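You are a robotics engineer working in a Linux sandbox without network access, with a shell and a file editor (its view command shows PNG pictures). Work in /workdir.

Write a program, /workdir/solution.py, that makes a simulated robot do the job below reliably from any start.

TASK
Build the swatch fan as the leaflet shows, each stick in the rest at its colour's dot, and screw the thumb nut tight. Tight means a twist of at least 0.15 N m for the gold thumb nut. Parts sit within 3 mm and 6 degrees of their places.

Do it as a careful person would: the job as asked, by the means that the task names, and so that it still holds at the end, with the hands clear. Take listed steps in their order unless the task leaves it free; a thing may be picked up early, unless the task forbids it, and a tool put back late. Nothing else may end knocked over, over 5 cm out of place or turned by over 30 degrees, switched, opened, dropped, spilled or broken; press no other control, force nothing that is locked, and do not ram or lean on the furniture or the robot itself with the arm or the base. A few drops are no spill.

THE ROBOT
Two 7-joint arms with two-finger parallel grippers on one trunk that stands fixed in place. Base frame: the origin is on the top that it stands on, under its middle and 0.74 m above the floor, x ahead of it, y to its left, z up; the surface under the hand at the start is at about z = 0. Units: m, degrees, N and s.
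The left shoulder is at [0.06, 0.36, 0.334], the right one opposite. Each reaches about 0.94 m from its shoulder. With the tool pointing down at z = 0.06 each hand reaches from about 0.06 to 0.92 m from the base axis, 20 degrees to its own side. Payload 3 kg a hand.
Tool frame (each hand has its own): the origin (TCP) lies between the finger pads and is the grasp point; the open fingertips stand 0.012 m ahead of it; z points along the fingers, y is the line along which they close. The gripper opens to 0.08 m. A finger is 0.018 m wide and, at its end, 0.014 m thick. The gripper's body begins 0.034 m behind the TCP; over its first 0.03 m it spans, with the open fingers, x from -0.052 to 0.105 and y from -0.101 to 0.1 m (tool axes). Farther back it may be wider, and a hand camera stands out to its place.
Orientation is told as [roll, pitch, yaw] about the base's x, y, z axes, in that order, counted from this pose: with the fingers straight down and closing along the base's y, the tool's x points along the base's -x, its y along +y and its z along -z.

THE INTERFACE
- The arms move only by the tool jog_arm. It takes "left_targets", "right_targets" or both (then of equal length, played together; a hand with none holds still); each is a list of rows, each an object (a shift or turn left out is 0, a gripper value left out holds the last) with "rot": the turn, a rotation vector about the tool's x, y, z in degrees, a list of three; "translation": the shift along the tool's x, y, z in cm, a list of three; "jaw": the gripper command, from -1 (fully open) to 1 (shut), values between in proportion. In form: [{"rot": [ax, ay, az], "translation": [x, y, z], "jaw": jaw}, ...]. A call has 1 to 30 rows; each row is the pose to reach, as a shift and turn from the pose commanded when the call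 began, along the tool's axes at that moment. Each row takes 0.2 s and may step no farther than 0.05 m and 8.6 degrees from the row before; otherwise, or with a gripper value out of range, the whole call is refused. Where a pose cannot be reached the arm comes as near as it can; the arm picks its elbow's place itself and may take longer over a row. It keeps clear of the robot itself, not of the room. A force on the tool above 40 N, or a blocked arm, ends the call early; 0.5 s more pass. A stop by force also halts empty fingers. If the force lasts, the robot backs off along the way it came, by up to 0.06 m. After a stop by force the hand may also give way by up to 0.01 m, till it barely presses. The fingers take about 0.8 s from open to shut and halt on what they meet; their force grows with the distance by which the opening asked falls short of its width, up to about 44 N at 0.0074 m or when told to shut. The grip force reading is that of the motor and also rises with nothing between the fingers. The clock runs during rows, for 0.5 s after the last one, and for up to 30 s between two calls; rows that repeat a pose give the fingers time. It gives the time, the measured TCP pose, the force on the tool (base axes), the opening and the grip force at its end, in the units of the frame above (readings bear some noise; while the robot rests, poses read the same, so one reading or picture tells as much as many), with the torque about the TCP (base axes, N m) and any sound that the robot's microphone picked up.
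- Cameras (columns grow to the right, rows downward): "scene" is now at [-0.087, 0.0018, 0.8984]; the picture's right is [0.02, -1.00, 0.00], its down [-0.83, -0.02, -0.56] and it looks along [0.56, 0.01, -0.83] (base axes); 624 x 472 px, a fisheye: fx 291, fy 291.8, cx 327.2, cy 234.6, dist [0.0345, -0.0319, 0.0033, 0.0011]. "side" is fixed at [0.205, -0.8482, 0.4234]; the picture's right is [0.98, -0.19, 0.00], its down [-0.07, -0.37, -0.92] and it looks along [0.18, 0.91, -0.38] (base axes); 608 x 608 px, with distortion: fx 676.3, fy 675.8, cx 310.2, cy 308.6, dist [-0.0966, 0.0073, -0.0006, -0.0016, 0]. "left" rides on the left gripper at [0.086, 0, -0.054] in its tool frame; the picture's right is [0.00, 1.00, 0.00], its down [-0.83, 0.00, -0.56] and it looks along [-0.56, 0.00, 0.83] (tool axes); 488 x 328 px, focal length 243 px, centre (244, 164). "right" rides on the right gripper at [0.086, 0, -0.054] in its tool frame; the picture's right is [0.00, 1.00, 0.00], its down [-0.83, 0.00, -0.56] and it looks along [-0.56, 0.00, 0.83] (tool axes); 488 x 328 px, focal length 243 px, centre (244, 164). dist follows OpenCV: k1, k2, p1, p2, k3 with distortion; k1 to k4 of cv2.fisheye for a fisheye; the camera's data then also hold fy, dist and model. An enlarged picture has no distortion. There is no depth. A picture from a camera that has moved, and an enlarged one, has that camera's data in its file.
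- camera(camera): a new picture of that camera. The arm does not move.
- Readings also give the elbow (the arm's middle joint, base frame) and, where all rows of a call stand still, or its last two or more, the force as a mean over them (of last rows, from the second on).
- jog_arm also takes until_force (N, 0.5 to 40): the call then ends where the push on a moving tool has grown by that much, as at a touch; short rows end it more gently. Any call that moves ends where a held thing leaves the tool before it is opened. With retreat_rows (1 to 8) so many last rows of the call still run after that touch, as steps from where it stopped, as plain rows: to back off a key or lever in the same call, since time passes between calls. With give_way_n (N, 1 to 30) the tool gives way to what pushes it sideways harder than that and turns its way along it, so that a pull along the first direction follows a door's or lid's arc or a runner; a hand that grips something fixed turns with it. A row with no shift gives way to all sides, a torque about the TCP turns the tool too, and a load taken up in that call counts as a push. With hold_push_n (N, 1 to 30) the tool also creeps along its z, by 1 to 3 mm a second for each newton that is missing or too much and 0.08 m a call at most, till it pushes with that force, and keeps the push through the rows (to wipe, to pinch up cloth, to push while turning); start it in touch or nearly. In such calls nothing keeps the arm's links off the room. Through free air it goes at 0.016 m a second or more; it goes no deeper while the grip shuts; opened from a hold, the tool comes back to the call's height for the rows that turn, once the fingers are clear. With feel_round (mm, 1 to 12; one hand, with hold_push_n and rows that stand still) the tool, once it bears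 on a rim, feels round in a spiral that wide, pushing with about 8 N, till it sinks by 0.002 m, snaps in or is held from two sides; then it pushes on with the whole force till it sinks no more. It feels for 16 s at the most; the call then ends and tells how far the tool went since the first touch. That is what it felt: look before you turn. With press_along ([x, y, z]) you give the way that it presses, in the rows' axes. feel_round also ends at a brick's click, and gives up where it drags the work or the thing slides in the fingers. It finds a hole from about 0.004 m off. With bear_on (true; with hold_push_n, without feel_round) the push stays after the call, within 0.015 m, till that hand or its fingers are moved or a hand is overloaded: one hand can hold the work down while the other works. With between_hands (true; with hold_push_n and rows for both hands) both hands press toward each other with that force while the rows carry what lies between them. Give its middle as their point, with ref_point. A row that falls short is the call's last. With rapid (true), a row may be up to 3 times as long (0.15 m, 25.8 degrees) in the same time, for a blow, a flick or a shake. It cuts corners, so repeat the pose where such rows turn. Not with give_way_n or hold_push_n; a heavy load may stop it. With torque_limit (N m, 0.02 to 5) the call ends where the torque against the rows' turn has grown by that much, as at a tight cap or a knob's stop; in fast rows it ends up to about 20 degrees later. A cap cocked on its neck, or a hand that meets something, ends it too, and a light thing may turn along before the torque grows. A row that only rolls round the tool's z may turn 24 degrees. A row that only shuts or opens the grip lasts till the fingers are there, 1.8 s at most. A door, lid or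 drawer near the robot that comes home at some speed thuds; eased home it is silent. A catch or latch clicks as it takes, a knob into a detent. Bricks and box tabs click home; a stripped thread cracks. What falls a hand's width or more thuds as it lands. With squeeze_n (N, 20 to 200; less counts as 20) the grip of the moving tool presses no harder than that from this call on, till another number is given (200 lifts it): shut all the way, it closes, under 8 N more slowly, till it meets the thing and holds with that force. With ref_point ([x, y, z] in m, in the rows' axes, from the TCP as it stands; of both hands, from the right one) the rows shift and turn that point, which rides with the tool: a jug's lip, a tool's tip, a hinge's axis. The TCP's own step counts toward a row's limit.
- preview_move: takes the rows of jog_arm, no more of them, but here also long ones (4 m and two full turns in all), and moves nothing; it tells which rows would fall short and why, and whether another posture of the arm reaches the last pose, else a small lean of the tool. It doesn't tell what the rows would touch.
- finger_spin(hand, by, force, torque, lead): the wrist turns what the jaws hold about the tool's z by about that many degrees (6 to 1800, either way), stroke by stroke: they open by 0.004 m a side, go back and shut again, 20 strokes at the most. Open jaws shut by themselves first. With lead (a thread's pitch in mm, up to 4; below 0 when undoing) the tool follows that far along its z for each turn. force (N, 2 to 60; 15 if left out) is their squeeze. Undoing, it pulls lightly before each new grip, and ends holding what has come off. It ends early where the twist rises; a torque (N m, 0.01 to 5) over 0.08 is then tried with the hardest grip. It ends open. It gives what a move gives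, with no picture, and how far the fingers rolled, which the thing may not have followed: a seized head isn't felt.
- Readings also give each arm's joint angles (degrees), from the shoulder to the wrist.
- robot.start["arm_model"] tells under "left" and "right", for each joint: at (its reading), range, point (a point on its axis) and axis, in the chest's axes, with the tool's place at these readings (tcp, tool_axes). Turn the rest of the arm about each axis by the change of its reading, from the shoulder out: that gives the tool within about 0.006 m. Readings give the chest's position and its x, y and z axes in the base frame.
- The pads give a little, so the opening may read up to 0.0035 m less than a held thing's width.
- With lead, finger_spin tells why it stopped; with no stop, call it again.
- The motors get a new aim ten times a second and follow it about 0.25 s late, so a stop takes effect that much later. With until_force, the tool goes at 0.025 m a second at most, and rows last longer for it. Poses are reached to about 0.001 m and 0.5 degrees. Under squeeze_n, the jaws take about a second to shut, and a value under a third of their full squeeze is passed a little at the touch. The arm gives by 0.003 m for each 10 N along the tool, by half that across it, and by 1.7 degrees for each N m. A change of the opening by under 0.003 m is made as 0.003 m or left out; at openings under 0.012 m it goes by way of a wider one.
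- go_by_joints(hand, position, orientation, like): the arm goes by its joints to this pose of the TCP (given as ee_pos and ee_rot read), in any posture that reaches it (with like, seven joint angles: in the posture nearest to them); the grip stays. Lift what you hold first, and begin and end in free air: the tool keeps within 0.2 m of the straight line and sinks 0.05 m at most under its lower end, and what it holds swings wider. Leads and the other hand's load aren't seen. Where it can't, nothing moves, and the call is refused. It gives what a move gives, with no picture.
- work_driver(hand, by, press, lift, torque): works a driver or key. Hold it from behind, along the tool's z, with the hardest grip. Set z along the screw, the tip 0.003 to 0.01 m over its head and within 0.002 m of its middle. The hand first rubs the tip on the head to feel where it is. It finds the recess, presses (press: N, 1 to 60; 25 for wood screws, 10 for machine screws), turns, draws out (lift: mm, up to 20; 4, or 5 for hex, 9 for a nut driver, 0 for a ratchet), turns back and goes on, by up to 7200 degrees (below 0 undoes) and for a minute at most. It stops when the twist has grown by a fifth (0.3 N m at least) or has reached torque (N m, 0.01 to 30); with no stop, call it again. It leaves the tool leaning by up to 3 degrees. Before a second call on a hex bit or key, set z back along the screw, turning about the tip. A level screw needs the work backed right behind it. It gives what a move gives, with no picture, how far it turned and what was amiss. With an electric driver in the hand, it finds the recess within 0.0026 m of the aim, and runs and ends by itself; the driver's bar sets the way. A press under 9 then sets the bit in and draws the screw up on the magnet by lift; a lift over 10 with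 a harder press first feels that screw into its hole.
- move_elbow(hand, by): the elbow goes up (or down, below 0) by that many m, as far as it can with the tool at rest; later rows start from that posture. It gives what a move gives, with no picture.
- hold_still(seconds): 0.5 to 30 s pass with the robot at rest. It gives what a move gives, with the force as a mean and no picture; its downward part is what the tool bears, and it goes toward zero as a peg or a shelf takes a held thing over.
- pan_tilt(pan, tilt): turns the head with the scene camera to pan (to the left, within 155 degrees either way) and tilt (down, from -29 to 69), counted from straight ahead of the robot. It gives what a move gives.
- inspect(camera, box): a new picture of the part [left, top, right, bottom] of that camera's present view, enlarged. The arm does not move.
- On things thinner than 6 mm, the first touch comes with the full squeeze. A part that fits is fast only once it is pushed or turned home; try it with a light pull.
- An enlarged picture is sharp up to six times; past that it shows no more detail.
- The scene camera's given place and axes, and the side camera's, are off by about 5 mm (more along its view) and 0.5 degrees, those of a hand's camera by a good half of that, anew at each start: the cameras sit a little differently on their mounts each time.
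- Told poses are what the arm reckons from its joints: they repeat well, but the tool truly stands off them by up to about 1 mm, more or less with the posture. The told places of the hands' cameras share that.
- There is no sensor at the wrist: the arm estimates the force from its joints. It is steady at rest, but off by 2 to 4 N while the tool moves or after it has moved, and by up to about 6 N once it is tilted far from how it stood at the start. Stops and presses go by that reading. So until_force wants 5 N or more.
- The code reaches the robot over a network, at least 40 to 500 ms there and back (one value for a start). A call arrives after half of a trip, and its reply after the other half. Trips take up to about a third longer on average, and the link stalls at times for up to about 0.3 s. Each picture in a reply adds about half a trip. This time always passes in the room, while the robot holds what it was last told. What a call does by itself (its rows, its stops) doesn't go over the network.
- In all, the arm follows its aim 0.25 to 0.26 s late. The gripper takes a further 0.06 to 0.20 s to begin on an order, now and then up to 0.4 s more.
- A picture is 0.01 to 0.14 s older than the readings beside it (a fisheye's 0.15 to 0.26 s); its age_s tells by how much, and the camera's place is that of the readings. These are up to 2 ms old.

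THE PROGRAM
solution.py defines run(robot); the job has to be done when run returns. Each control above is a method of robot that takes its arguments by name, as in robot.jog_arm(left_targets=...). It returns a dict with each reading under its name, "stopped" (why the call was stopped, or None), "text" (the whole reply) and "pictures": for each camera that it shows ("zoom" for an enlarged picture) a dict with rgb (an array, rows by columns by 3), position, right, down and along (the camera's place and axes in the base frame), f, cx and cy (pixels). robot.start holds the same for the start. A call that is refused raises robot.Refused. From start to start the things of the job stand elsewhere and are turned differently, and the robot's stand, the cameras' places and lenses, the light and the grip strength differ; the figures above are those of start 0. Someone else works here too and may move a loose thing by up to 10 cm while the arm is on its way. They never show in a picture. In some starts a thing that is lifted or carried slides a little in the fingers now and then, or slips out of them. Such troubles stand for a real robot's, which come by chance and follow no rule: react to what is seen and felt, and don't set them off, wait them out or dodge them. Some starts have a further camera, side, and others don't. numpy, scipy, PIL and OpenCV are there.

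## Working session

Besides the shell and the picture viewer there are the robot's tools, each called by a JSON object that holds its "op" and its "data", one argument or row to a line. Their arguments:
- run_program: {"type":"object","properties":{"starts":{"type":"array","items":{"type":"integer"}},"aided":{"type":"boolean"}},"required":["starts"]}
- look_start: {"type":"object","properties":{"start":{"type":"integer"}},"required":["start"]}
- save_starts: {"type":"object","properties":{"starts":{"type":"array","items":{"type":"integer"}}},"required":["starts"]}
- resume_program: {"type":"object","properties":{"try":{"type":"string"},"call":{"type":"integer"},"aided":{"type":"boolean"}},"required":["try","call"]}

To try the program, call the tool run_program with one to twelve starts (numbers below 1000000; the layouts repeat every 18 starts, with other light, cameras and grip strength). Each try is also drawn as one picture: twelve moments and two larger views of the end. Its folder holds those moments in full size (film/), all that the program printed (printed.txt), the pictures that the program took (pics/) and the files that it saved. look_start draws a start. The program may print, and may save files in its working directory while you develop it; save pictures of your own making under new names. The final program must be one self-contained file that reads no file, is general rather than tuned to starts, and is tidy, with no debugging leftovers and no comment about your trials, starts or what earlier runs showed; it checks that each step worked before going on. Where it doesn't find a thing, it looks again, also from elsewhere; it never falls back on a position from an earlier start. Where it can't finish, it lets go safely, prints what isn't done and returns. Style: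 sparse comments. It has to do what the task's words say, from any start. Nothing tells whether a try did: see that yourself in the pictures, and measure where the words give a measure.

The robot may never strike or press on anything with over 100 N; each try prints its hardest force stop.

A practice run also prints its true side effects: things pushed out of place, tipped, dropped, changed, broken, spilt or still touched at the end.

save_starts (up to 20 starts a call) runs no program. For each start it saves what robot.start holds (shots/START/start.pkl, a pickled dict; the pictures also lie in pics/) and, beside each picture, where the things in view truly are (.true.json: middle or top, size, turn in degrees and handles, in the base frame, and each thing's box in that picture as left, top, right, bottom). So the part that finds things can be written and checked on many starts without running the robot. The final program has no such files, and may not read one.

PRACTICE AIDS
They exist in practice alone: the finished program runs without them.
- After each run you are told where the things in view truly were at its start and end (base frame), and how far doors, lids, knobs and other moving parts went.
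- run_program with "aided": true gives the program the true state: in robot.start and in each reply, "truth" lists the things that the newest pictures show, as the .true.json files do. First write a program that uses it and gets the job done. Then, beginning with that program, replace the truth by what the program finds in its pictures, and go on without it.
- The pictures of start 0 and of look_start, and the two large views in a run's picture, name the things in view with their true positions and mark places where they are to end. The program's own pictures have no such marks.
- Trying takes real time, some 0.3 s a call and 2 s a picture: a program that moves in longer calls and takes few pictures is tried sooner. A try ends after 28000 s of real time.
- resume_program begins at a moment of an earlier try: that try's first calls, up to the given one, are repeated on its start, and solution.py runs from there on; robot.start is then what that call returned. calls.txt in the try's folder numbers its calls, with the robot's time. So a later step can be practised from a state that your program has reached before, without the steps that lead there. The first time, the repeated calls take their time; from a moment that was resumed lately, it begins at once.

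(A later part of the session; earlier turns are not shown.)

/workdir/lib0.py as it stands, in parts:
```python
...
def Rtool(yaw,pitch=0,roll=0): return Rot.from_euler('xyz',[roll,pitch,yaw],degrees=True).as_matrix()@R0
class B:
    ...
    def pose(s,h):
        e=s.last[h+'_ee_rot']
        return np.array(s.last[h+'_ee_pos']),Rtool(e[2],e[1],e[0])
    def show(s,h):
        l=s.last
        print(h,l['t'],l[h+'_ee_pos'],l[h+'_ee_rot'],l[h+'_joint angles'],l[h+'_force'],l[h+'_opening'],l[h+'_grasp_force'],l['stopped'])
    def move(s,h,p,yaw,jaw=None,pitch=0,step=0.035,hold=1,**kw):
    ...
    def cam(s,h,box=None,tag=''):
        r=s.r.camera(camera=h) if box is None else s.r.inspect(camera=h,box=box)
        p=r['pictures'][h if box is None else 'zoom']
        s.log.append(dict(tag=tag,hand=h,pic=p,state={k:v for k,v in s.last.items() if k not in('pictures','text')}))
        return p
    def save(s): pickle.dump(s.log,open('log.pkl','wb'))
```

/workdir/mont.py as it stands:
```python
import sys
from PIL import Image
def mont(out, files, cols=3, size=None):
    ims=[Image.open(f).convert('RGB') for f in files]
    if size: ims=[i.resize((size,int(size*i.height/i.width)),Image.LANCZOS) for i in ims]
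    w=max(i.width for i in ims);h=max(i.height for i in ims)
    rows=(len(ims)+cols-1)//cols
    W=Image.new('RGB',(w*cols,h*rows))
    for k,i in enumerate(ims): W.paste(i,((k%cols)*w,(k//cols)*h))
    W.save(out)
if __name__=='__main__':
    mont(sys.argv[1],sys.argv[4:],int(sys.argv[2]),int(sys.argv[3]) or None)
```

View /workdir/a.png

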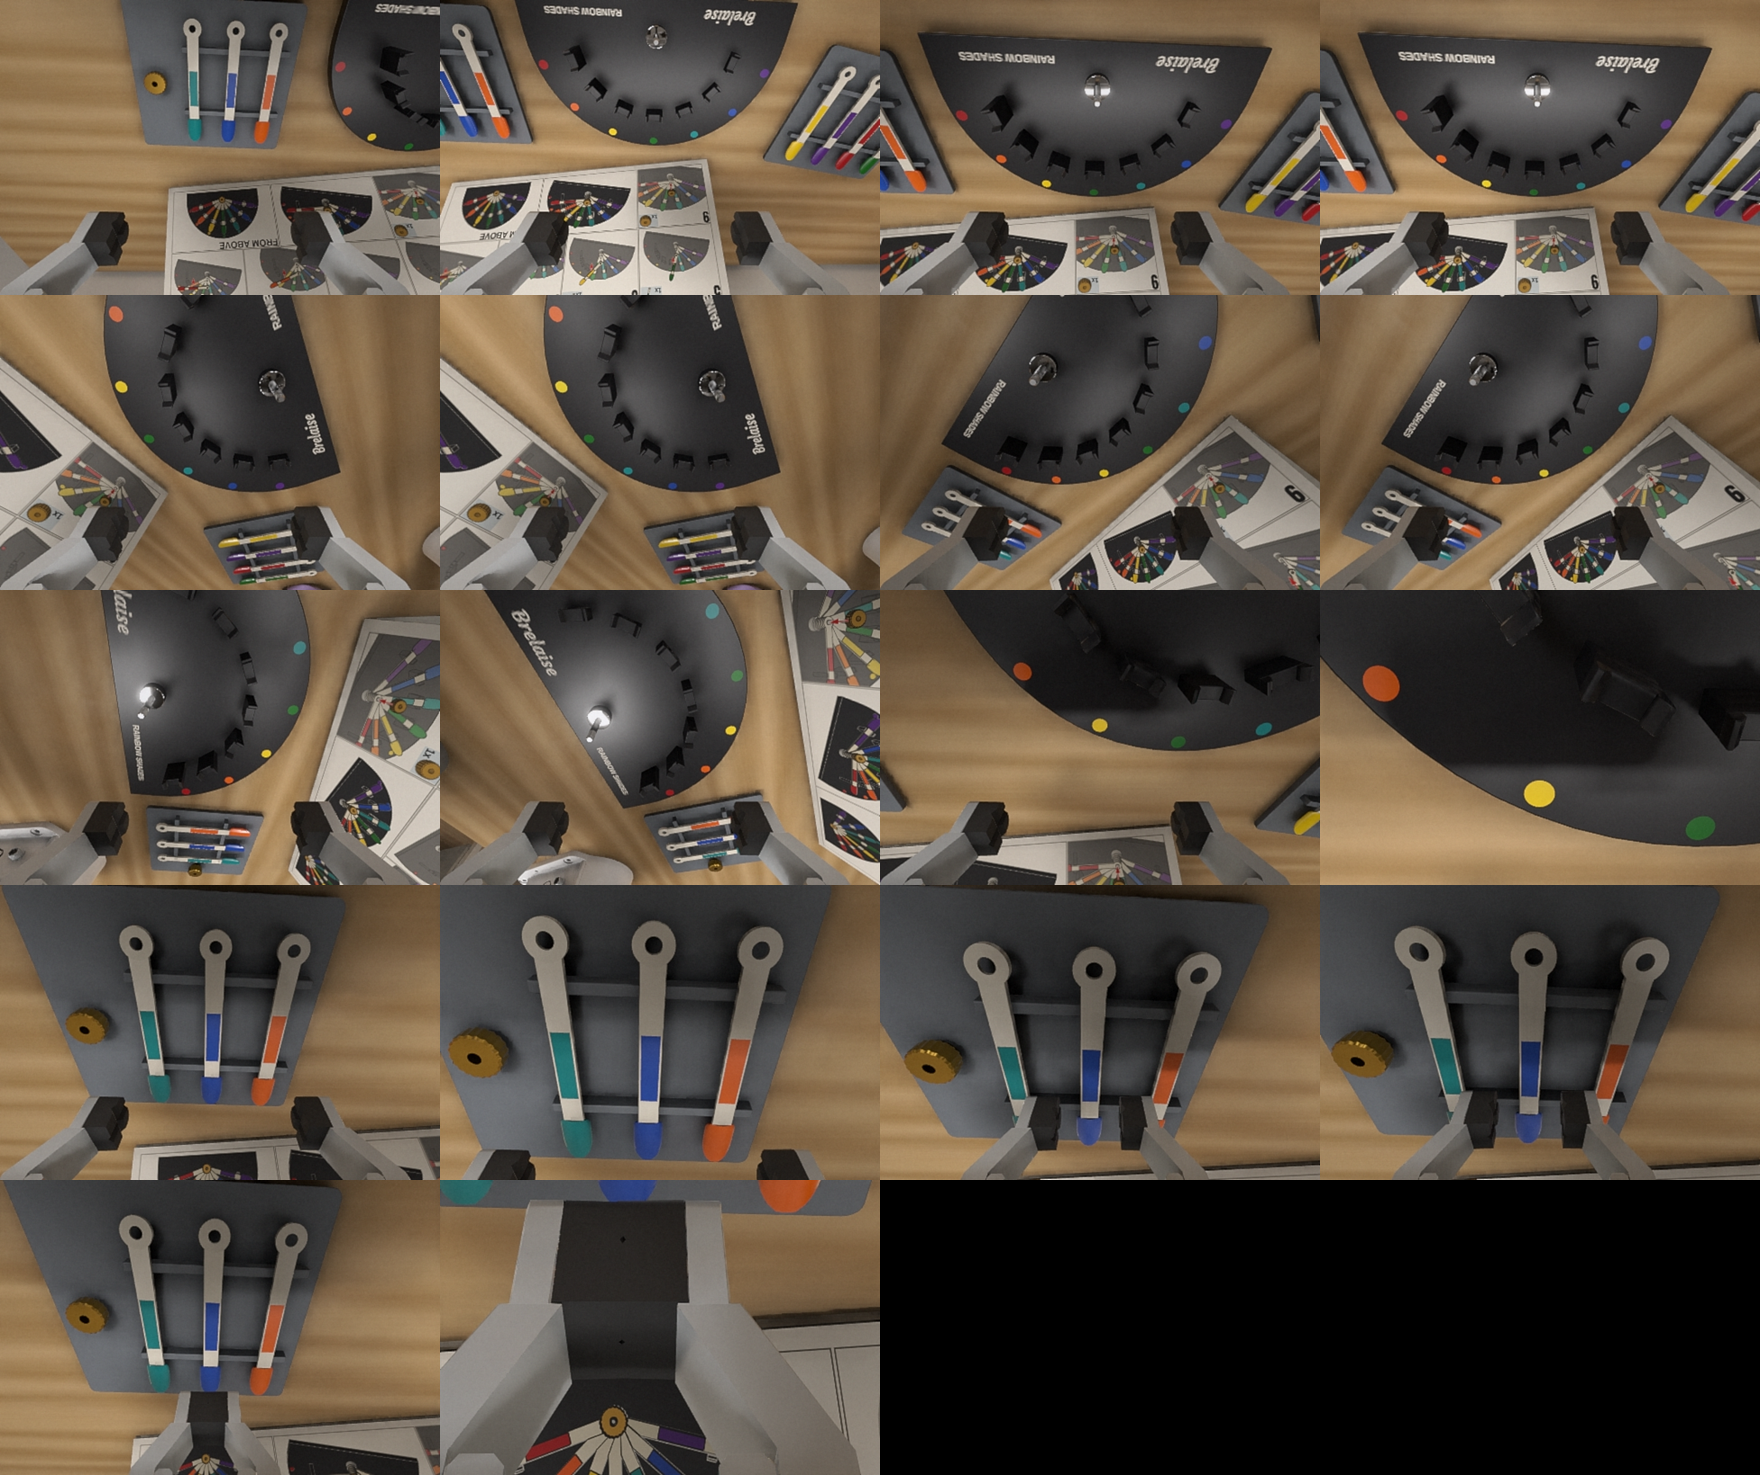

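View /workdir/runs/003_start0/film.png

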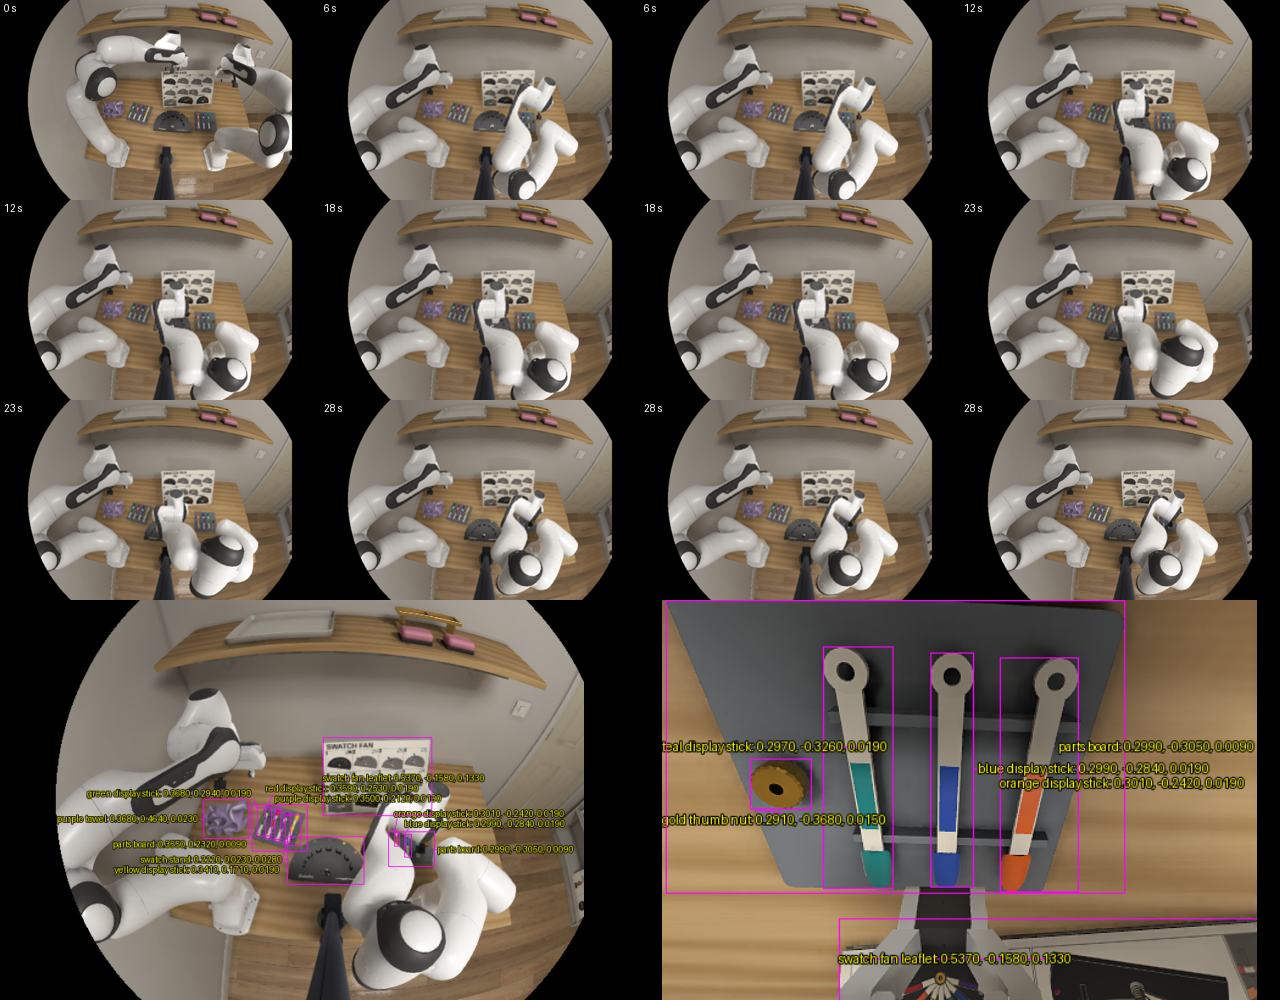

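```bash
cd /workdir; ls runs/003_start0; cat > an1.py <<'EOF'
import pickle,numpy as np,cv2
from lib0 import *
from scipy.optimize import least_squares
np.set_printoptions(precision=4,suppress=True,linewidth=150)
L=pickle.load(open('runs/003_start0/log.pkl','rb'))
for i,e in enumerate(L):
    p=e['pic'];s=e['state'];r=s['right_ee_rot'];R=Rtool(r[2],r[1],r[0])
    C=np.array([p['right'],p['down'],p['along']]).T
    print(i,p['f'],p['cx'],p['cy'],R.T@(p['position']-s['right_ee_pos']),R.T@p['along'],R.T@p['right'])
def ray(p,u,v):
    return p['right']*(u-p['cx'])/p['f']+p['down']*(v-p['cy'])/p['f']+p['along']
def hit(p,u,v,z):
    d=ray(p,u,v);return p['position']+d*(z-p['position'][2])/d[2]
for i in [1,2,4,6,8,9]:
    p=L[i]['pic'];hsv=cv2.cvtColor(p['rgb'],cv2.COLOR_RGB2HSV)
    im=p['rgb'].astype(float);ch=im.max(2)-im.min(2)
    n,lab,st,c=cv2.connectedComponentsWithStats((ch>28).astype(np.uint8))
    print(i)
    for k in range(1,n):
        if 20<st[k,4]<400:
            P=hit(p,*c[k],0.012)
            if np.hypot(P[0]-.244,P[1]+.038)<.145: print('  ',c[k],st[k,4],np.median(im[lab==k],0),np.median(hsv[lab==k],0),P)
EOF
python3 an1.py
```

```text
calls.txt
film
film.png
log.pkl
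pics
printed.txt
solution.py
0 242.9 244.0 164.0 [ 0.0859  0.0003 -0.0534] [-0.5623 -0.0009  0.8269] [-0.0012  1.      0.0002]
1 242.9 244.0 164.0 [ 0.0857 -0.0001 -0.0538] [-0.5624 -0.001   0.8268] [0.0004 1.     0.0017]
2 242.9 244.0 164.0 [ 0.0861  0.     -0.0537] [-0.5628 -0.001   0.8265] [-0.0001  1.      0.0011]
3 242.9 244.0 164.0 [ 0.0861  0.     -0.0537] [-0.5628 -0.0009  0.8265] [0.     1.     0.0012]
4 242.9 244.0 164.0 [ 0.0859 -0.0002 -0.0537] [-0.562  -0.0008  0.8272] [-0.0002  1.0001  0.0007]
5 242.9 244.0 164.0 [ 0.086  -0.0001 -0.0537] [-0.562  -0.001   0.8272] [-0.0006  1.      0.0007]
6 242.9 244.0 164.0 [ 0.0864  0.0002 -0.0535] [-0.564  -0.0005  0.8258] [-0.0003  0.9999  0.0003]
7 242.9 244.0 164.0 [ 0.0863  0.0001 -0.0535] [-0.5639 -0.0002  0.8259] [0.0002 1.0001 0.0003]
8 242.9 244.0 164.0 [ 0.0861  0.0002 -0.0536] [-0.5628  0.0003  0.8266] [ 0.0006  1.     -0.    ]
9 242.9 244.0 164.0 [ 0.0864  0.0001 -0.0536] [-0.5623  0.001   0.8269] [ 0.0004  1.     -0.0009]
10 242.9 244.0 164.0 [ 0.0862  0.0003 -0.0537] [-0.5635 -0.0012  0.8261] [0.0001 1.     0.0014]
11 497.9 244.0 254.2 [ 0.0862  0.0004 -0.0537] [-0.5635 -0.0014  0.8261] [-0.0003  1.      0.0014]
12 242.9 244.0 164.0 [ 0.0858  0.0003 -0.0536] [-0.5631 -0.0015  0.8263] [-0.0002  1.      0.0016]
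13 331.9 244.0 196.8 [ 0.0857  0.0005 -0.0536] [-0.5631 -0.0017  0.8263] [-0.0002  1.      0.0018]
14 242.9 244.0 164.0 [ 0.0863 -0.     -0.0537] [-0.5637 -0.0002  0.826 ] [0.0004 1.     0.0005]
15 258.6 244.0 153.4 [ 0.0863 -0.     -0.0537] [-0.5637 -0.0002  0.8261] [0.0004 1.     0.0005]
16 242.9 244.0 164.0 [ 0.0861 -0.0001 -0.054 ] [-0.5628 -0.0009  0.8266] [-0.     1.     0.001]
17 796.6 244.0 -209.9 [ 0.0861  0.     -0.054 ] [-0.5627 -0.0011  0.8267] [-0.0002  1.      0.0011]
1
   [359.443   81.1899] 79 [101.  68. 132.] [135. 122. 132.] [0.2867 0.0832 0.012 ]
   [323.6933 124.5333] 75 [ 71.  93. 153.] [114. 125. 153.] [0.3367 0.0544 0.012 ]
   [281.4915 148.9322] 59 [ 60. 138. 139.] [ 90. 121. 139.] [0.3698 0.0076 0.012 ]
2
   [ 90.3456 127.9779] 136 [138.  44.  46.] [179.  164.5 138. ] [ 0.2759 -0.1735  0.012 ]
   [383.5  137.75] 100 [ 84.  52. 113.] [136. 135. 113.] [0.2863 0.0836 0.012 ]
   [339.1163 181.9419] 86 [ 42.  67. 128.] [113.  161.5 128. ] [0.3362 0.055  0.012 ]
   [288.8 206.3] 60 [ 42.5 107.  106. ] [ 90. 140. 107.] [0.3695 0.0078 0.012 ]
   [236.5581 213.4419] 43 [40. 84. 40.] [ 59. 134.  84.] [ 0.3801 -0.0489  0.012 ]
4
   [128.1012  20.7938] 257 [199. 109.  75.] [  8. 153. 199.] [ 0.3322 -0.1436  0.012 ]
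   [134.0833 101.8611] 180 [215.5 187.5  46. ] [ 25.  167.  215.5] [ 0.3694 -0.0994  0.012 ]
   [164.8519 159.4321] 81 [ 44. 100.  45.] [ 60. 142. 100.] [ 0.3841 -0.0437  0.012 ]
   [208.0822 195.0959] 73 [ 44. 120. 119.] [ 90. 139. 120.] [0.374 0.013 0.012]
   [257.5231 211.6615] 65 [ 42.  61. 114.] [113. 154. 114.] [0.3406 0.0597 0.012 ]
   [309.9107 211.8393] 56 [ 78.   45.5 104.5] [136.  139.5 104.5] [0.2908 0.0885 0.012 ]
6
   [360.1803  52.7596] 183 [ 63.  79. 137.] [114. 135. 137.] [0.3309 0.0559 0.012 ]
   [336.5905 125.0286] 105 [ 43. 102. 102.] [ 90. 147. 103.] [0.364  0.0087 0.012 ]
   [296.5 172. ] 68 [40. 91. 41.] [ 61.  141.5  91. ] [ 0.3743 -0.048   0.012 ]
8
   [331.9793  63.8414] 145 [ 72. 126. 126.] [ 90. 111. 127.] [0.3618 0.0116 0.012 ]
   [324.5789 132.9579] 95 [ 62. 115.  61.] [ 60. 119. 115.] [ 0.372  -0.0451  0.012 ]
9
   [301.5344  23.0159] 189 [ 88. 138. 138.] [ 90.  94. 138.] [0.3613 0.014  0.012 ]
   [329.1636  94.9727] 110 [ 83. 129.  83.] [ 60.  92. 129.] [ 0.3715 -0.0426  0.012 ]
```

```bash
cd /workdir; cat > an2.py <<'EOF'
import pickle,numpy as np,cv2
def proj(p,P):
    d=P-p['position'];x=d@p['right'];y=d@p['down'];z=d@p['along']
    if p.get('model')=='fisheye':
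        r=np.hypot(x,y);t=np.arctan2(r,z);k=p['dist'];td=t*(1+k[0]*t**2+k[1]*t**4+k[2]*t**6+k[3]*t**8)
        return p['cx']+p['f']*td*x/r,p['cy']+p['fy']*td*y/r
    return p['cx']+p['f']*x/z,p['cy']+p['f']*y/z
out=[]
for s in [0,2,5,6,10,16]:
    p=pickle.load(open(f'shots/{s}/start.pkl','rb'))['pictures']['scene']
    X,Y=np.meshgrid(np.arange(0.9,-0.2,-0.003),np.arange(0.95,-0.95,-0.003),indexing='ij')
    u,v=proj(p,np.dstack([X,Y,0*X]))
    im=cv2.remap(p['rgb'],u.astype('f4'),v.astype('f4'),cv2.INTER_CUBIC)
    for x in np.arange(-0.2,0.9,0.2): cv2.line(im,(0,int((0.9-x)/.003)),(im.shape[1],int((0.9-x)/.003)),(0,255,255) if abs(x)<.01 else (255,255,255),1)
    for y in np.arange(-0.8,0.9,0.2): cv2.line(im,(int((0.95-y)/.003),0),(int((0.95-y)/.003),im.shape[0]),(0,255,255) if abs(y)<.01 else (255,255,255),1)
    out.append(im)
cv2.imwrite('a.png',np.vstack([np.hstack(out[i:i+2]) for i in (0,2,4)])[...,::-1])
EOF
python3 an2.py; python3 mont.py b.png 3 500 shots/{1,2,6,7,9,16}/pics/000_side.png
```

```text
(no output)
```

View /workdir/a.png

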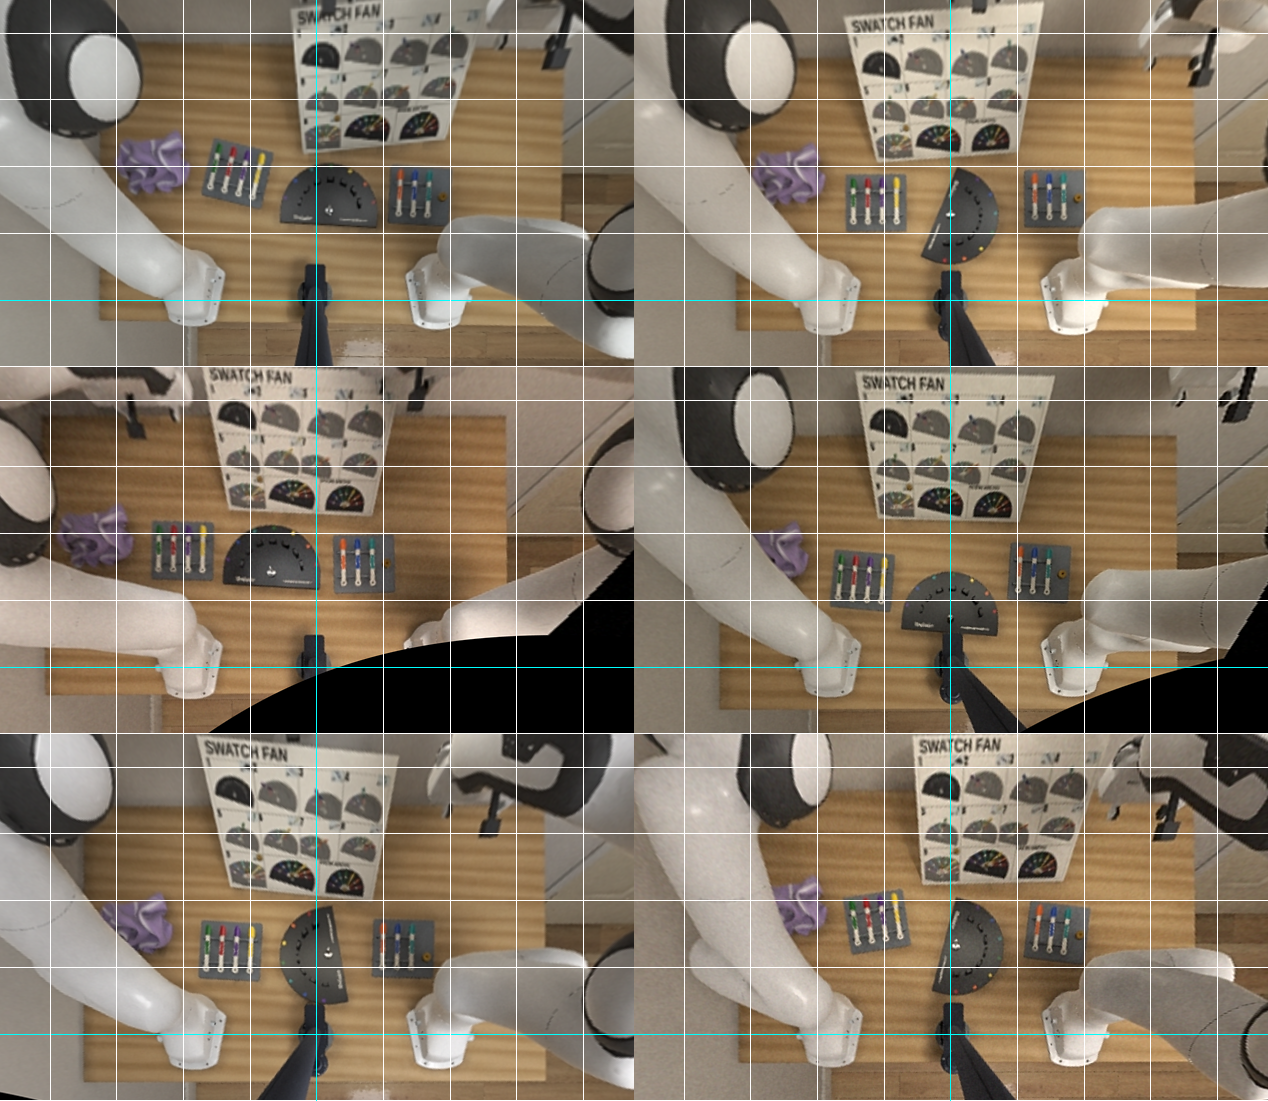

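View /workdir/b.png

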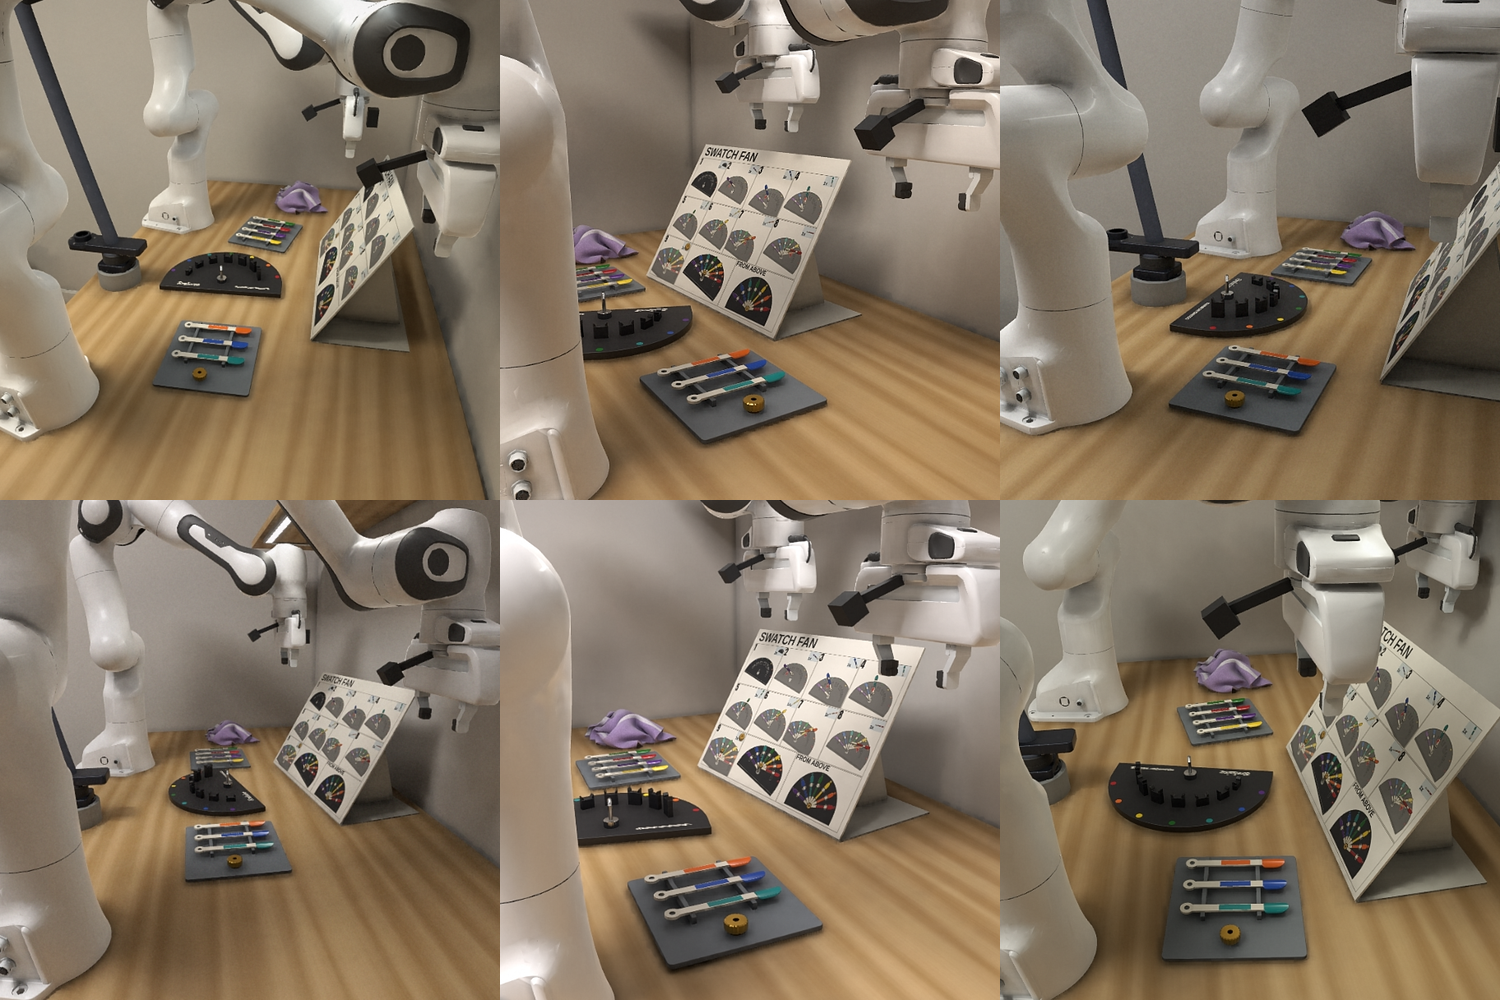

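```bash
cd /workdir
cat > kin.py <<'EOF'
import numpy as np, cv2
from scipy.optimize import least_squares
from scipy.spatial.transform import Rotation
DOWN=np.diag([-1.,1,-1])
def turn(v): return cv2.Rodrigues(np.asarray(v,float))[0]
def yaw_turn(a): return turn([0,0,np.radians(a)])
def wrap(a): return (a+180)%360-180
class Chain:
    def __init__(self,start,hand):
        m=start['arm_model'][hand]; chest=np.array(start['chest position'])
        self.side=1 if hand=='left' else -1
        self.at=np.array(m['at']); self.low,self.high=np.array(m['range']).T
        self.points=np.array(m['point'])+chest; self.axes=np.array(m['axis'])
        self.tcp=np.array(m['tcp'])+chest; self.tool=np.array(m['tool_axes']).T
    def forward(self,q):
        R,t,pts=np.eye(3),np.zeros(3),[]
        for p,a,d in zip(self.points,self.axes,np.radians(q-self.at)):
            pts.append(R@p+t); J=turn(a*d); t=t+R@(p-J@p); R=R@J
        return R@self.tcp+t,R@self.tool,pts
    def strain(self,q,pts):
        room=np.minimum(q-self.low,self.high-q)
        arm=np.linspace(pts[3],pts[4],4)
        pole=np.hypot(arm[:,0]+0.12*arm[:,2],arm[:,1])
        return np.r_[q[[2,4]]/60,np.maximum(0,np.array([15,12,15,6,15,12,14])-room)/3,max(0,48-q[3])/5,
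                     np.maximum(0,0.17-pole)/0.02,max(0,abs(pts[3][1])-0.48)/0.02,max(0,0.42-pts[3][2])/0.03]
    def solve(self,p,R,seed):
        def res(q):
            P,Q,pts=self.forward(q)
            return np.r_[(P-p)*500,cv2.Rodrigues(Q@R.T)[0].ravel()*200,self.strain(q,pts)]
        r=least_squares(res,np.clip(seed,self.low+2,self.high-2),bounds=(self.low,self.high),max_nfev=60,ftol=1e-4)
        return 2*r.cost,r.x
    def postures(self,p,R):
        d=p-self.points[0]; az=np.degrees(np.arctan2(d[1],d[0])); yaw=np.degrees(np.arctan2(-R[1,0],-R[0,0]))
        out=[]
        for sw in (0,-60,60):
            q7=wrap(self.side*(yaw-az)+45)-45
            for q in {q7, q7-360 if q7>60 else q7+360 if q7<-150 else q7}:
                out.append(self.solve(p,R,np.array([-self.side*az-sw,-10-abs(sw)/2,sw,125,sw/2,60,q])))
        return sorted(out,key=lambda c:c[0])
if __name__=='__main__':
    import pickle,json,time
    np.set_printoptions(precision=0,suppress=True,linewidth=170)
    names='purple blue teal green yellow orange red'.split()
    for s in [0,1,5,6,7,14]:
        st=pickle.load(open(f'shots/{s}/start.pkl','rb')); T={t['name'].split()[0]+t['name'].split()[1][:2]:t for t in json.load(open(f'shots/{s}/pics/000_scene.true.json'))['things']}
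        ch={h:Chain(st,h) for h in('left','right')}
        a=T['swatchst']['yaw']+90; post=np.array(T['swatchst']['centre'])-0.053*yaw_turn(a)[:,0]
        print('start',s,a,post*1000); t0=time.time()
        for i,n in enumerate(names):
            k=T[n+'di']; line=f'{n:7s}'
            for h in ch:
                c1,q1=ch[h].postures(np.r_[k['centre'][:2],0.09],yaw_turn(k['yaw']+90)@DOWN)[0]
                b=a+75-25*i; p=post+0.066*yaw_turn(b)[:,0]; p[2]=0.08
                c2,q2=ch[h].postures(p,yaw_turn(b)@DOWN)[0]
                line+=f' | {h[0]} {c1:5.1f} {c2:5.1f} {q1 if c1<50 else ""} {q2}'
            print(line)
        print(time.time()-t0)
EOF
python3 kin.py
```

```text
start 0 -2.0 [244. -38.  28.]
purple  | l   0.1   1.2 [ 27.  -2.  -0. 169.  -0.  13.  14.] [119.  15. -52. 155.  37.  20. 105.] | r   0.0   0.0 [ 63.  35.  -0. 106.  -0.  39.  76.] [ 61.  12.   1. 149.  -1.  18. -10.]
blue    | l   0.0   0.0 [70. 42. -0. 94.  0. 44. 68.] [ 57.  10.   0. 153.  -0.  17. 105.] | r  11.0   0.0 [-42. -44.  89. 174.  82.  45. -31.] [ 58.  12.   0. 149.  -0.  18.  11.]
teal    | l   0.0   0.0 [71. 48. -0. 82.  0. 50. 69.] [ 56.  13.   1. 147.  -1.  19.  80.] | r  49.8   0.0 [-52. -47.  91. 174.  85.  48. -41.] [ 59.  11.  -4. 151.   2.  18.  30.]
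green   | l   1.0   0.0 [ 12.  -3.  -0. 171.  -0.  12.  -1.] [ 57.  16.   1. 142.  -1.  21.  57.] | r   0.0   0.0 [65. 48. -0. 83.  0. 49. 78.] [ 52.   9.  -0. 155.  -0.  16.  54.]
yellow  | l   0.0   0.0 [ 33.  -0.   0. 167.  -0.  14.  21.] [ 60.  18.   1. 139.  -1.  23.  34.] | r   0.0   0.0 [ 63.  30.  -1. 116.   1.  34.  75.] [ 50.   6.  -0. 159.  -0.  14.  77.]
orange  | l   0.0   0.0 [ 68.  36.   0. 104.  -0.  39.  66.] [ 63.  20.   0. 136.  -0.  24.  12.] | r   5.5   0.0 [-37. -41.  89. 172.  80.  42. -22.] [ 50.   3.  -0. 164.  -0.  12. 102.]
red     | l   0.7   0.0 [ 20.  -3.  -0. 170.  -0.  13.   7.] [ 66.  20.   0. 136.  -0.  24. -10.] | r   0.0   2.0 [64. 41. -0. 95. -0. 44. 77.] [138.   8. -76. 167.  35.  13. 105.]
3.4549598693847656
start 1 94.0 [250.  25.  28.]
purple  | l   8.6   0.0 [-43. -41.  88. 174.  81.  42. -45.] [  69.    3.    0.  165.    0.   12. -122.] | r   0.0   0.0 [69. 43.  0. 92. -0. 45. 81.] [ 71.  10.   1. 153.  -1.  17. -96.]
blue    | l   0.0   0.1 [ 67.  29.  -0. 117.   0.  34.  70.] [  66.    1.   -0.  169.    0.   11. -151.] | r   3.8   0.0 [-30. -25.  86. 170.  67.  28. -11.] [ 70.  13.   2. 147.  -1.  19. -71.]
teal    | l   0.0   0.4 [ 68.  34.   0. 108.   0.  38.  71.] [  60.   -0.    0.  170.    0.   10. -181.] | r   5.7   0.0 [-34. -43.  90. 172.  81.  44. -25.] [ 69.  16.   1. 143.  -1.  21. -48.]
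green   | l   6.9   1.7 [-63. -43.  89. 173.  81.  43. -64.] [ -25.    5.   74.  168.  -22.   12. -195.] | r   0.0   0.0 [71. 60. -0. 61.  0. 59. 81.] [ 66.  18.   1. 139.  -1.  23. -26.]
yellow  | l   6.7   1.0 [-35. -43.  89. 173.  81.  43. -36.] [113.   6. -56. 164.  22.  13. 105.] | r   0.0   0.0 [ 69.  36.  -0. 104.   0.  40.  80.] [ 64.  19.   1. 138.  -0.  23.  -4.]
orange  | l   0.0   0.0 [ 66.  24.  -0. 126.   0.  30.  69.] [ 51.   6.   0. 160.   0.  14.  95.] | r   1.3   0.0 [ 43.  -4.  -0. 171.  -0.  12.  40.] [ 61.  18.   0. 139.  -0.  23.  17.]
red     | l   8.9   0.0 [-52. -41.  88. 174.  81.  42. -54.] [ 53.   9.  -2. 155.   1.  16.  70.] | r   0.0   0.0 [70. 50.  0. 79.  0. 51. 81.] [ 58.  17.   0. 141.  -0.  22.  39.]
3.0842695236206055
start 5 -3.0 [269. 118.  28.]
purple  | l   4.3   3.7 [-65. -33.  88. 170.  74.  35. -49.] [-36. -17.  92. 170.  61.  20.  69.] | r   0.0   0.0 [69. 58. -0. 63.  0. 58. 70.] [ 67.  29.   0. 119.  -0.  32.  -5.]
blue    | l   0.0   0.4 [ 66.  23.  -2. 128.   2.  29.  64.] [ 37.  -0.  -0. 170.   0.  10.  84.] | r   0.0   0.0 [ 44.  -1.  -0. 168.  -0.  13.  43.] [ 64.  29.   1. 120.  -1.  32.  18.]
teal    | l   0.0   0.0 [ 66.  28.  -0. 119.   0.  33.  67.] [ 39.   3.  -0. 165.   0.  12.  61.] | r   2.6   0.0 [ 40.  -5.  -2. 173.  -1.  12.  37.] [ 59.  27.   2. 123.  -2.  30.  41.]
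green   | l   3.4   0.0 [-83. -20.  84. 170.  59.  23. -57.] [ 42.   5.  -0. 161.   0.  14.  39.] | r 404.1   0.0  [ 55.  25.   4. 127.  -4.  28.  66.]
yellow  | l   4.1   0.0 [-57. -30.  88. 170.  72.  32. -39.] [ 46.   7.   0. 159.   0.  14.  18.] | r   0.0   0.0 [68. 49. -0. 80.  0. 51. 69.] [ 59.  22.   0. 133.   0.  26.  87.]
orange  | l   0.0   0.0 [ 65.  19.  -3. 135.   2.  26.  61.] [ 50.   7.   0. 158.   0.  15.  -3.] | r   0.0   0.1 [ 48.   2.  -0. 163.   0.  15.  47.] [ 74.  19. -13. 138.  11.  24. 105.]
red     | l   4.0   0.0 [-74. -29.  87. 170.  70.  31. -56.] [ 54.   6.  -0. 159.   0.  14. -24.] | r  18.7   0.8 [70. 73.  0. 37. -0. 70. 71.] [  15.   22.   41.  141.  -35.   26. -195.]
3.184086799621582
start 6 -4.0 [133.   2.  28.]
purple  | l 165.6   2.6  [ -25.   10.   84.  168.  -45.   15. -186.] | r   0.0   0.0 [ 73.  33.   0. 109.   0.  37.  78.] [ 79.  12.  -1. 150.   1.  18.   6.]
blue    | l   0.0   1.1 [ 70.  35.  -0. 107.   0.  39.  66.] [132.   3. -59. 167.  14.  11. 105.] | r  20.1   0.0 [-30. -60.  93. 174.  90.  60. -19.] [ 74.  11.  -0. 151.   0.  18.  28.]
teal    | l   0.0   0.0 [72. 41. -0. 96. -0. 43. 68.] [ 68.   4.  -0. 163.   0.  13.  89.] | r 160.4   0.0  [ 71.   9.   0. 154.   0.  16.  50.]
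green   | l 371.6   0.0  [ 69.   7.   0. 158.   0.  15.  65.] | r   0.0   0.0 [74. 46.  0. 86. -0. 48. 79.] [ 69.   7.   0. 159.   0.  15.  73.]
yellow  | l  16.7   0.0 [-17. -60.  93. 174.  89.  60. -15.] [ 71.  10.   0. 154.   0.  17.  42.] | r   0.0   0.0 [ 72.  28.   0. 119.   0.  33.  77.] [ 68.   4.   0. 164.   0.  13.  97.]
orange  | l   0.0   0.0 [ 69.  30.  -1. 116.   0.  34.  64.] [ 75.  11.  -0. 151.   0.  18.  21.] | r   5.3   1.9 [-27. -41.  89. 171.  80.  42. -10.] [150.   6. -72. 167.  27.  12. 106.]
red     | l 386.1   0.0  [ 72.  12.   6. 150.  -4.  18.   2.] | r   0.0   2.6 [73. 39.  0. 99. -0. 42. 78.] [ 139.   -3.  -71.  171.  -17.   10. -195.]
3.4814870357513428
start 7 194.0 [325. 115.  28.]
purple  | l   7.0   0.0 [-58. -41.  88. 173.  80.  41. -46.] [ 49.   9.   1. 154.  -1.  16. -41.] | r   0.0   0.4 [70. 54. -0. 71.  0. 55. 69.] [  26.   21.   28.  139.  -23.   25. -195.]
blue    | l   0.0   0.0 [ 66.  24.  -3. 125.   2.  30.  62.] [ 52.   7.  -0. 158.   0.  15. -64.] | r   0.0   0.0 [ 42.  -1.   0. 168.   0.  13.  42.] [  60.   17.    0.  141.   -0.   22. -183.]
teal    | l   0.0   0.0 [ 65.  29.   0. 117.  -0.  34.  66.] [ 53.   4.  -0. 163.  -0.  13. -88.] | r   2.1   0.0 [ 36.  -4.  -1. 172.  -0.  12.  36.] [  63.   17.    0.  140.   -0.   22. -155.]
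green   | l   5.7   0.0 [-78. -43.  90. 172.  81.  44. -65.] [  52.    1.   -0.  168.   -0.   11. -114.] | r 161.4   0.0  [  66.   19.   -0.  137.    0.   24. -128.]
yellow  | l   5.9   1.7 [-50. -39.  88. 172.  79.  40. -37.] [  49.   -1.   -0.  172.   -0.   10. -142.] | r   0.0   0.0 [69. 47. -1. 85.  1. 48. 67.] [  67.   22.    1.  132.   -1.   26. -101.]
orange  | l   0.0   3.5 [ 60.  20.   2. 133.  -1.  27.  62.] [ 120.  -14.  -92.  170.  -55.   17. -134.] | r   0.0   0.0 [ 47.   2.  -0. 163.   0.  15.  47.] [ 66.  25.   1. 126.  -1.  29. -76.]
red     | l   6.8   3.0 [-67. -45.  89. 173.  82.  46. -56.] [ -64.   16.   86.  169.  -58.   19. -162.] | r   1.2   0.0 [71. 66. -0. 49.  0. 65. 70.] [ 68.  29.  -2. 120.   2.  31. -54.]
3.0118024349212646
start 14 -8.0 [222. -40.  28.]
purple  | l  32.9   1.0 [-20. -60.  94. 174.  90.  60. -21.] [117.  12. -49. 156.  32.  18. 105.] | r   0.0   0.0 [ 72.  30.  -0. 116.  -0.  34.  80.] [ 63.  11.   1. 151.  -0.  18.  -3.]
blue    | l   0.0   0.0 [74. 40. -0. 97. -0. 43. 78.] [ 59.  10.  -0. 153.  -0.  17. 101.] | r 372.2   0.0  [ 55.  11.   4. 152.  -3.  17.  20.]
teal    | l   0.0   0.0 [75. 47. -0. 84.  0. 49. 79.] [ 61.  13.  -2. 148.   1.  19.  76.] | r 370.8   0.0  [ 53.   9.   3. 154.  -2.  16.  41.]
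green   | l 330.3   0.0  [ 61.  16.   0. 143.  -0.  21.  53.] | r   0.0   0.0 [73. 41. -0. 95.  0. 44. 81.] [ 54.   7.  -0. 158.  -0.  15.  62.]
yellow  | l   5.9   0.0 [-16. -44.  90. 172.  81.  45. -12.] [ 64.  18.  -0. 140.  -0.  23.  31.] | r   0.0   0.0 [ 72.  25.  -1. 125.   1.  30.  78.] [ 52.   4.   0. 163.  -0.  13.  86.]
orange  | l   0.0   0.0 [ 74.  34.  -0. 108.  -0.  38.  78.] [ 67.  19.  -0. 138.   0.  23.   9.] | r 364.6   0.9  [108.   2. -53. 168.   8.  11. 106.]
red     | l 172.1   0.0  [ 71.  19.  -0. 138.   0.  23. -13.] | r   0.0   2.8 [ 72.  35.  -0. 106.   0.  39.  80.] [ -43.   13.   85.  168.  -51.   16. -186.]
3.0571208000183105
```

```bash
cd /workdir; sed '/^if __name__/,$d' kin.py > kin_core.py; cat kin_core.py lib0.py > solution.py; cat >> solution.py <<'EOF'
def run(robot):
    b=B(robot); ch={h:Chain(robot.start,h) for h in('left','right')}
    T={t['name']:t for t in robot.start['truth']}
    for h,s in (('left',1),('right',-1)):
        p=b.pose(h)[0]; p[2]=max(p[2],0.31); b.move(h,p,0); b.move(h,[0.52,0.46*s,0.31],0)
    b.cam('scene')
    def go(h,p,yaw):
        c,q=ch[h].postures(np.array(p),Rtool(yaw))[0]
        b.last=robot.go_by_joints(hand=h,position=list(p),orientation=[0,0,yaw],like=list(q)); print('want',np.round(q)); b.show(h)
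    st=T['swatch stand']; a=st['yaw']+90; post=np.array(st['centre'])-0.053*yaw_turn(a)[:,0]; post[2]=0
    def at(r,ang,z,side=0): return post+yaw_turn(a+ang)@[r,side,z]
    b.move('right',[0.33,-0.05,0.31],0)
    for ang in (0,50,-50):
        b.move('right',at(0.05,0,0.17),a+ang,hold=2); b.cam('right',tag='cal')
    print(b.last['text'])
    for ang in (75,25,-25,-75):
        go('right',at(0.06,ang,0.10),a+ang); b.cam('right',tag='place'); b.cam('right',[204,20,284,100],tag='post')
    print(b.last['text'])
    go('right',at(0.04,0,0.085),a); b.cam('right',tag='place'); b.cam('right',[184,60,304,200],tag='post')
    p=b.pose('right')[0]
    for d in ([.0003,0,0],[.0003,0,0],[.0003,0,0],[0,.0003,0],[0,.0003,0],[0,-.0005,0],[0,-.0005,0],[0,0,.0005],[0,0,.0005],[0,0,0],[0,0,0]):
        p=p+d; print('aim',p); b.move('right',p,a)
    k=T['purple display stick']; c=np.array(k['centre']); y=k['yaw']+90
    b.move('right',[c[0],c[1],0.1],y,hold=2); b.cam('right',tag='stick')
    b.move('right',[c[0],c[1],0.05],y,hold=2,jaw=0.3); b.cam('right',tag='stick'); b.cam('right',[204,40,284,140],tag='eye');b.cam('right',[184,150,304,300],tag='tip')
    b.move('right',[c[0],c[1]+.03,0.06],y+90,hold=2); b.cam('right',tag='stickside'); b.cam('right',[0,100,244,264],tag='stickside');b.cam('right',[244,100,488,264],tag='stickside')
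    b.save()
EOF
```

```text
(no output)
```

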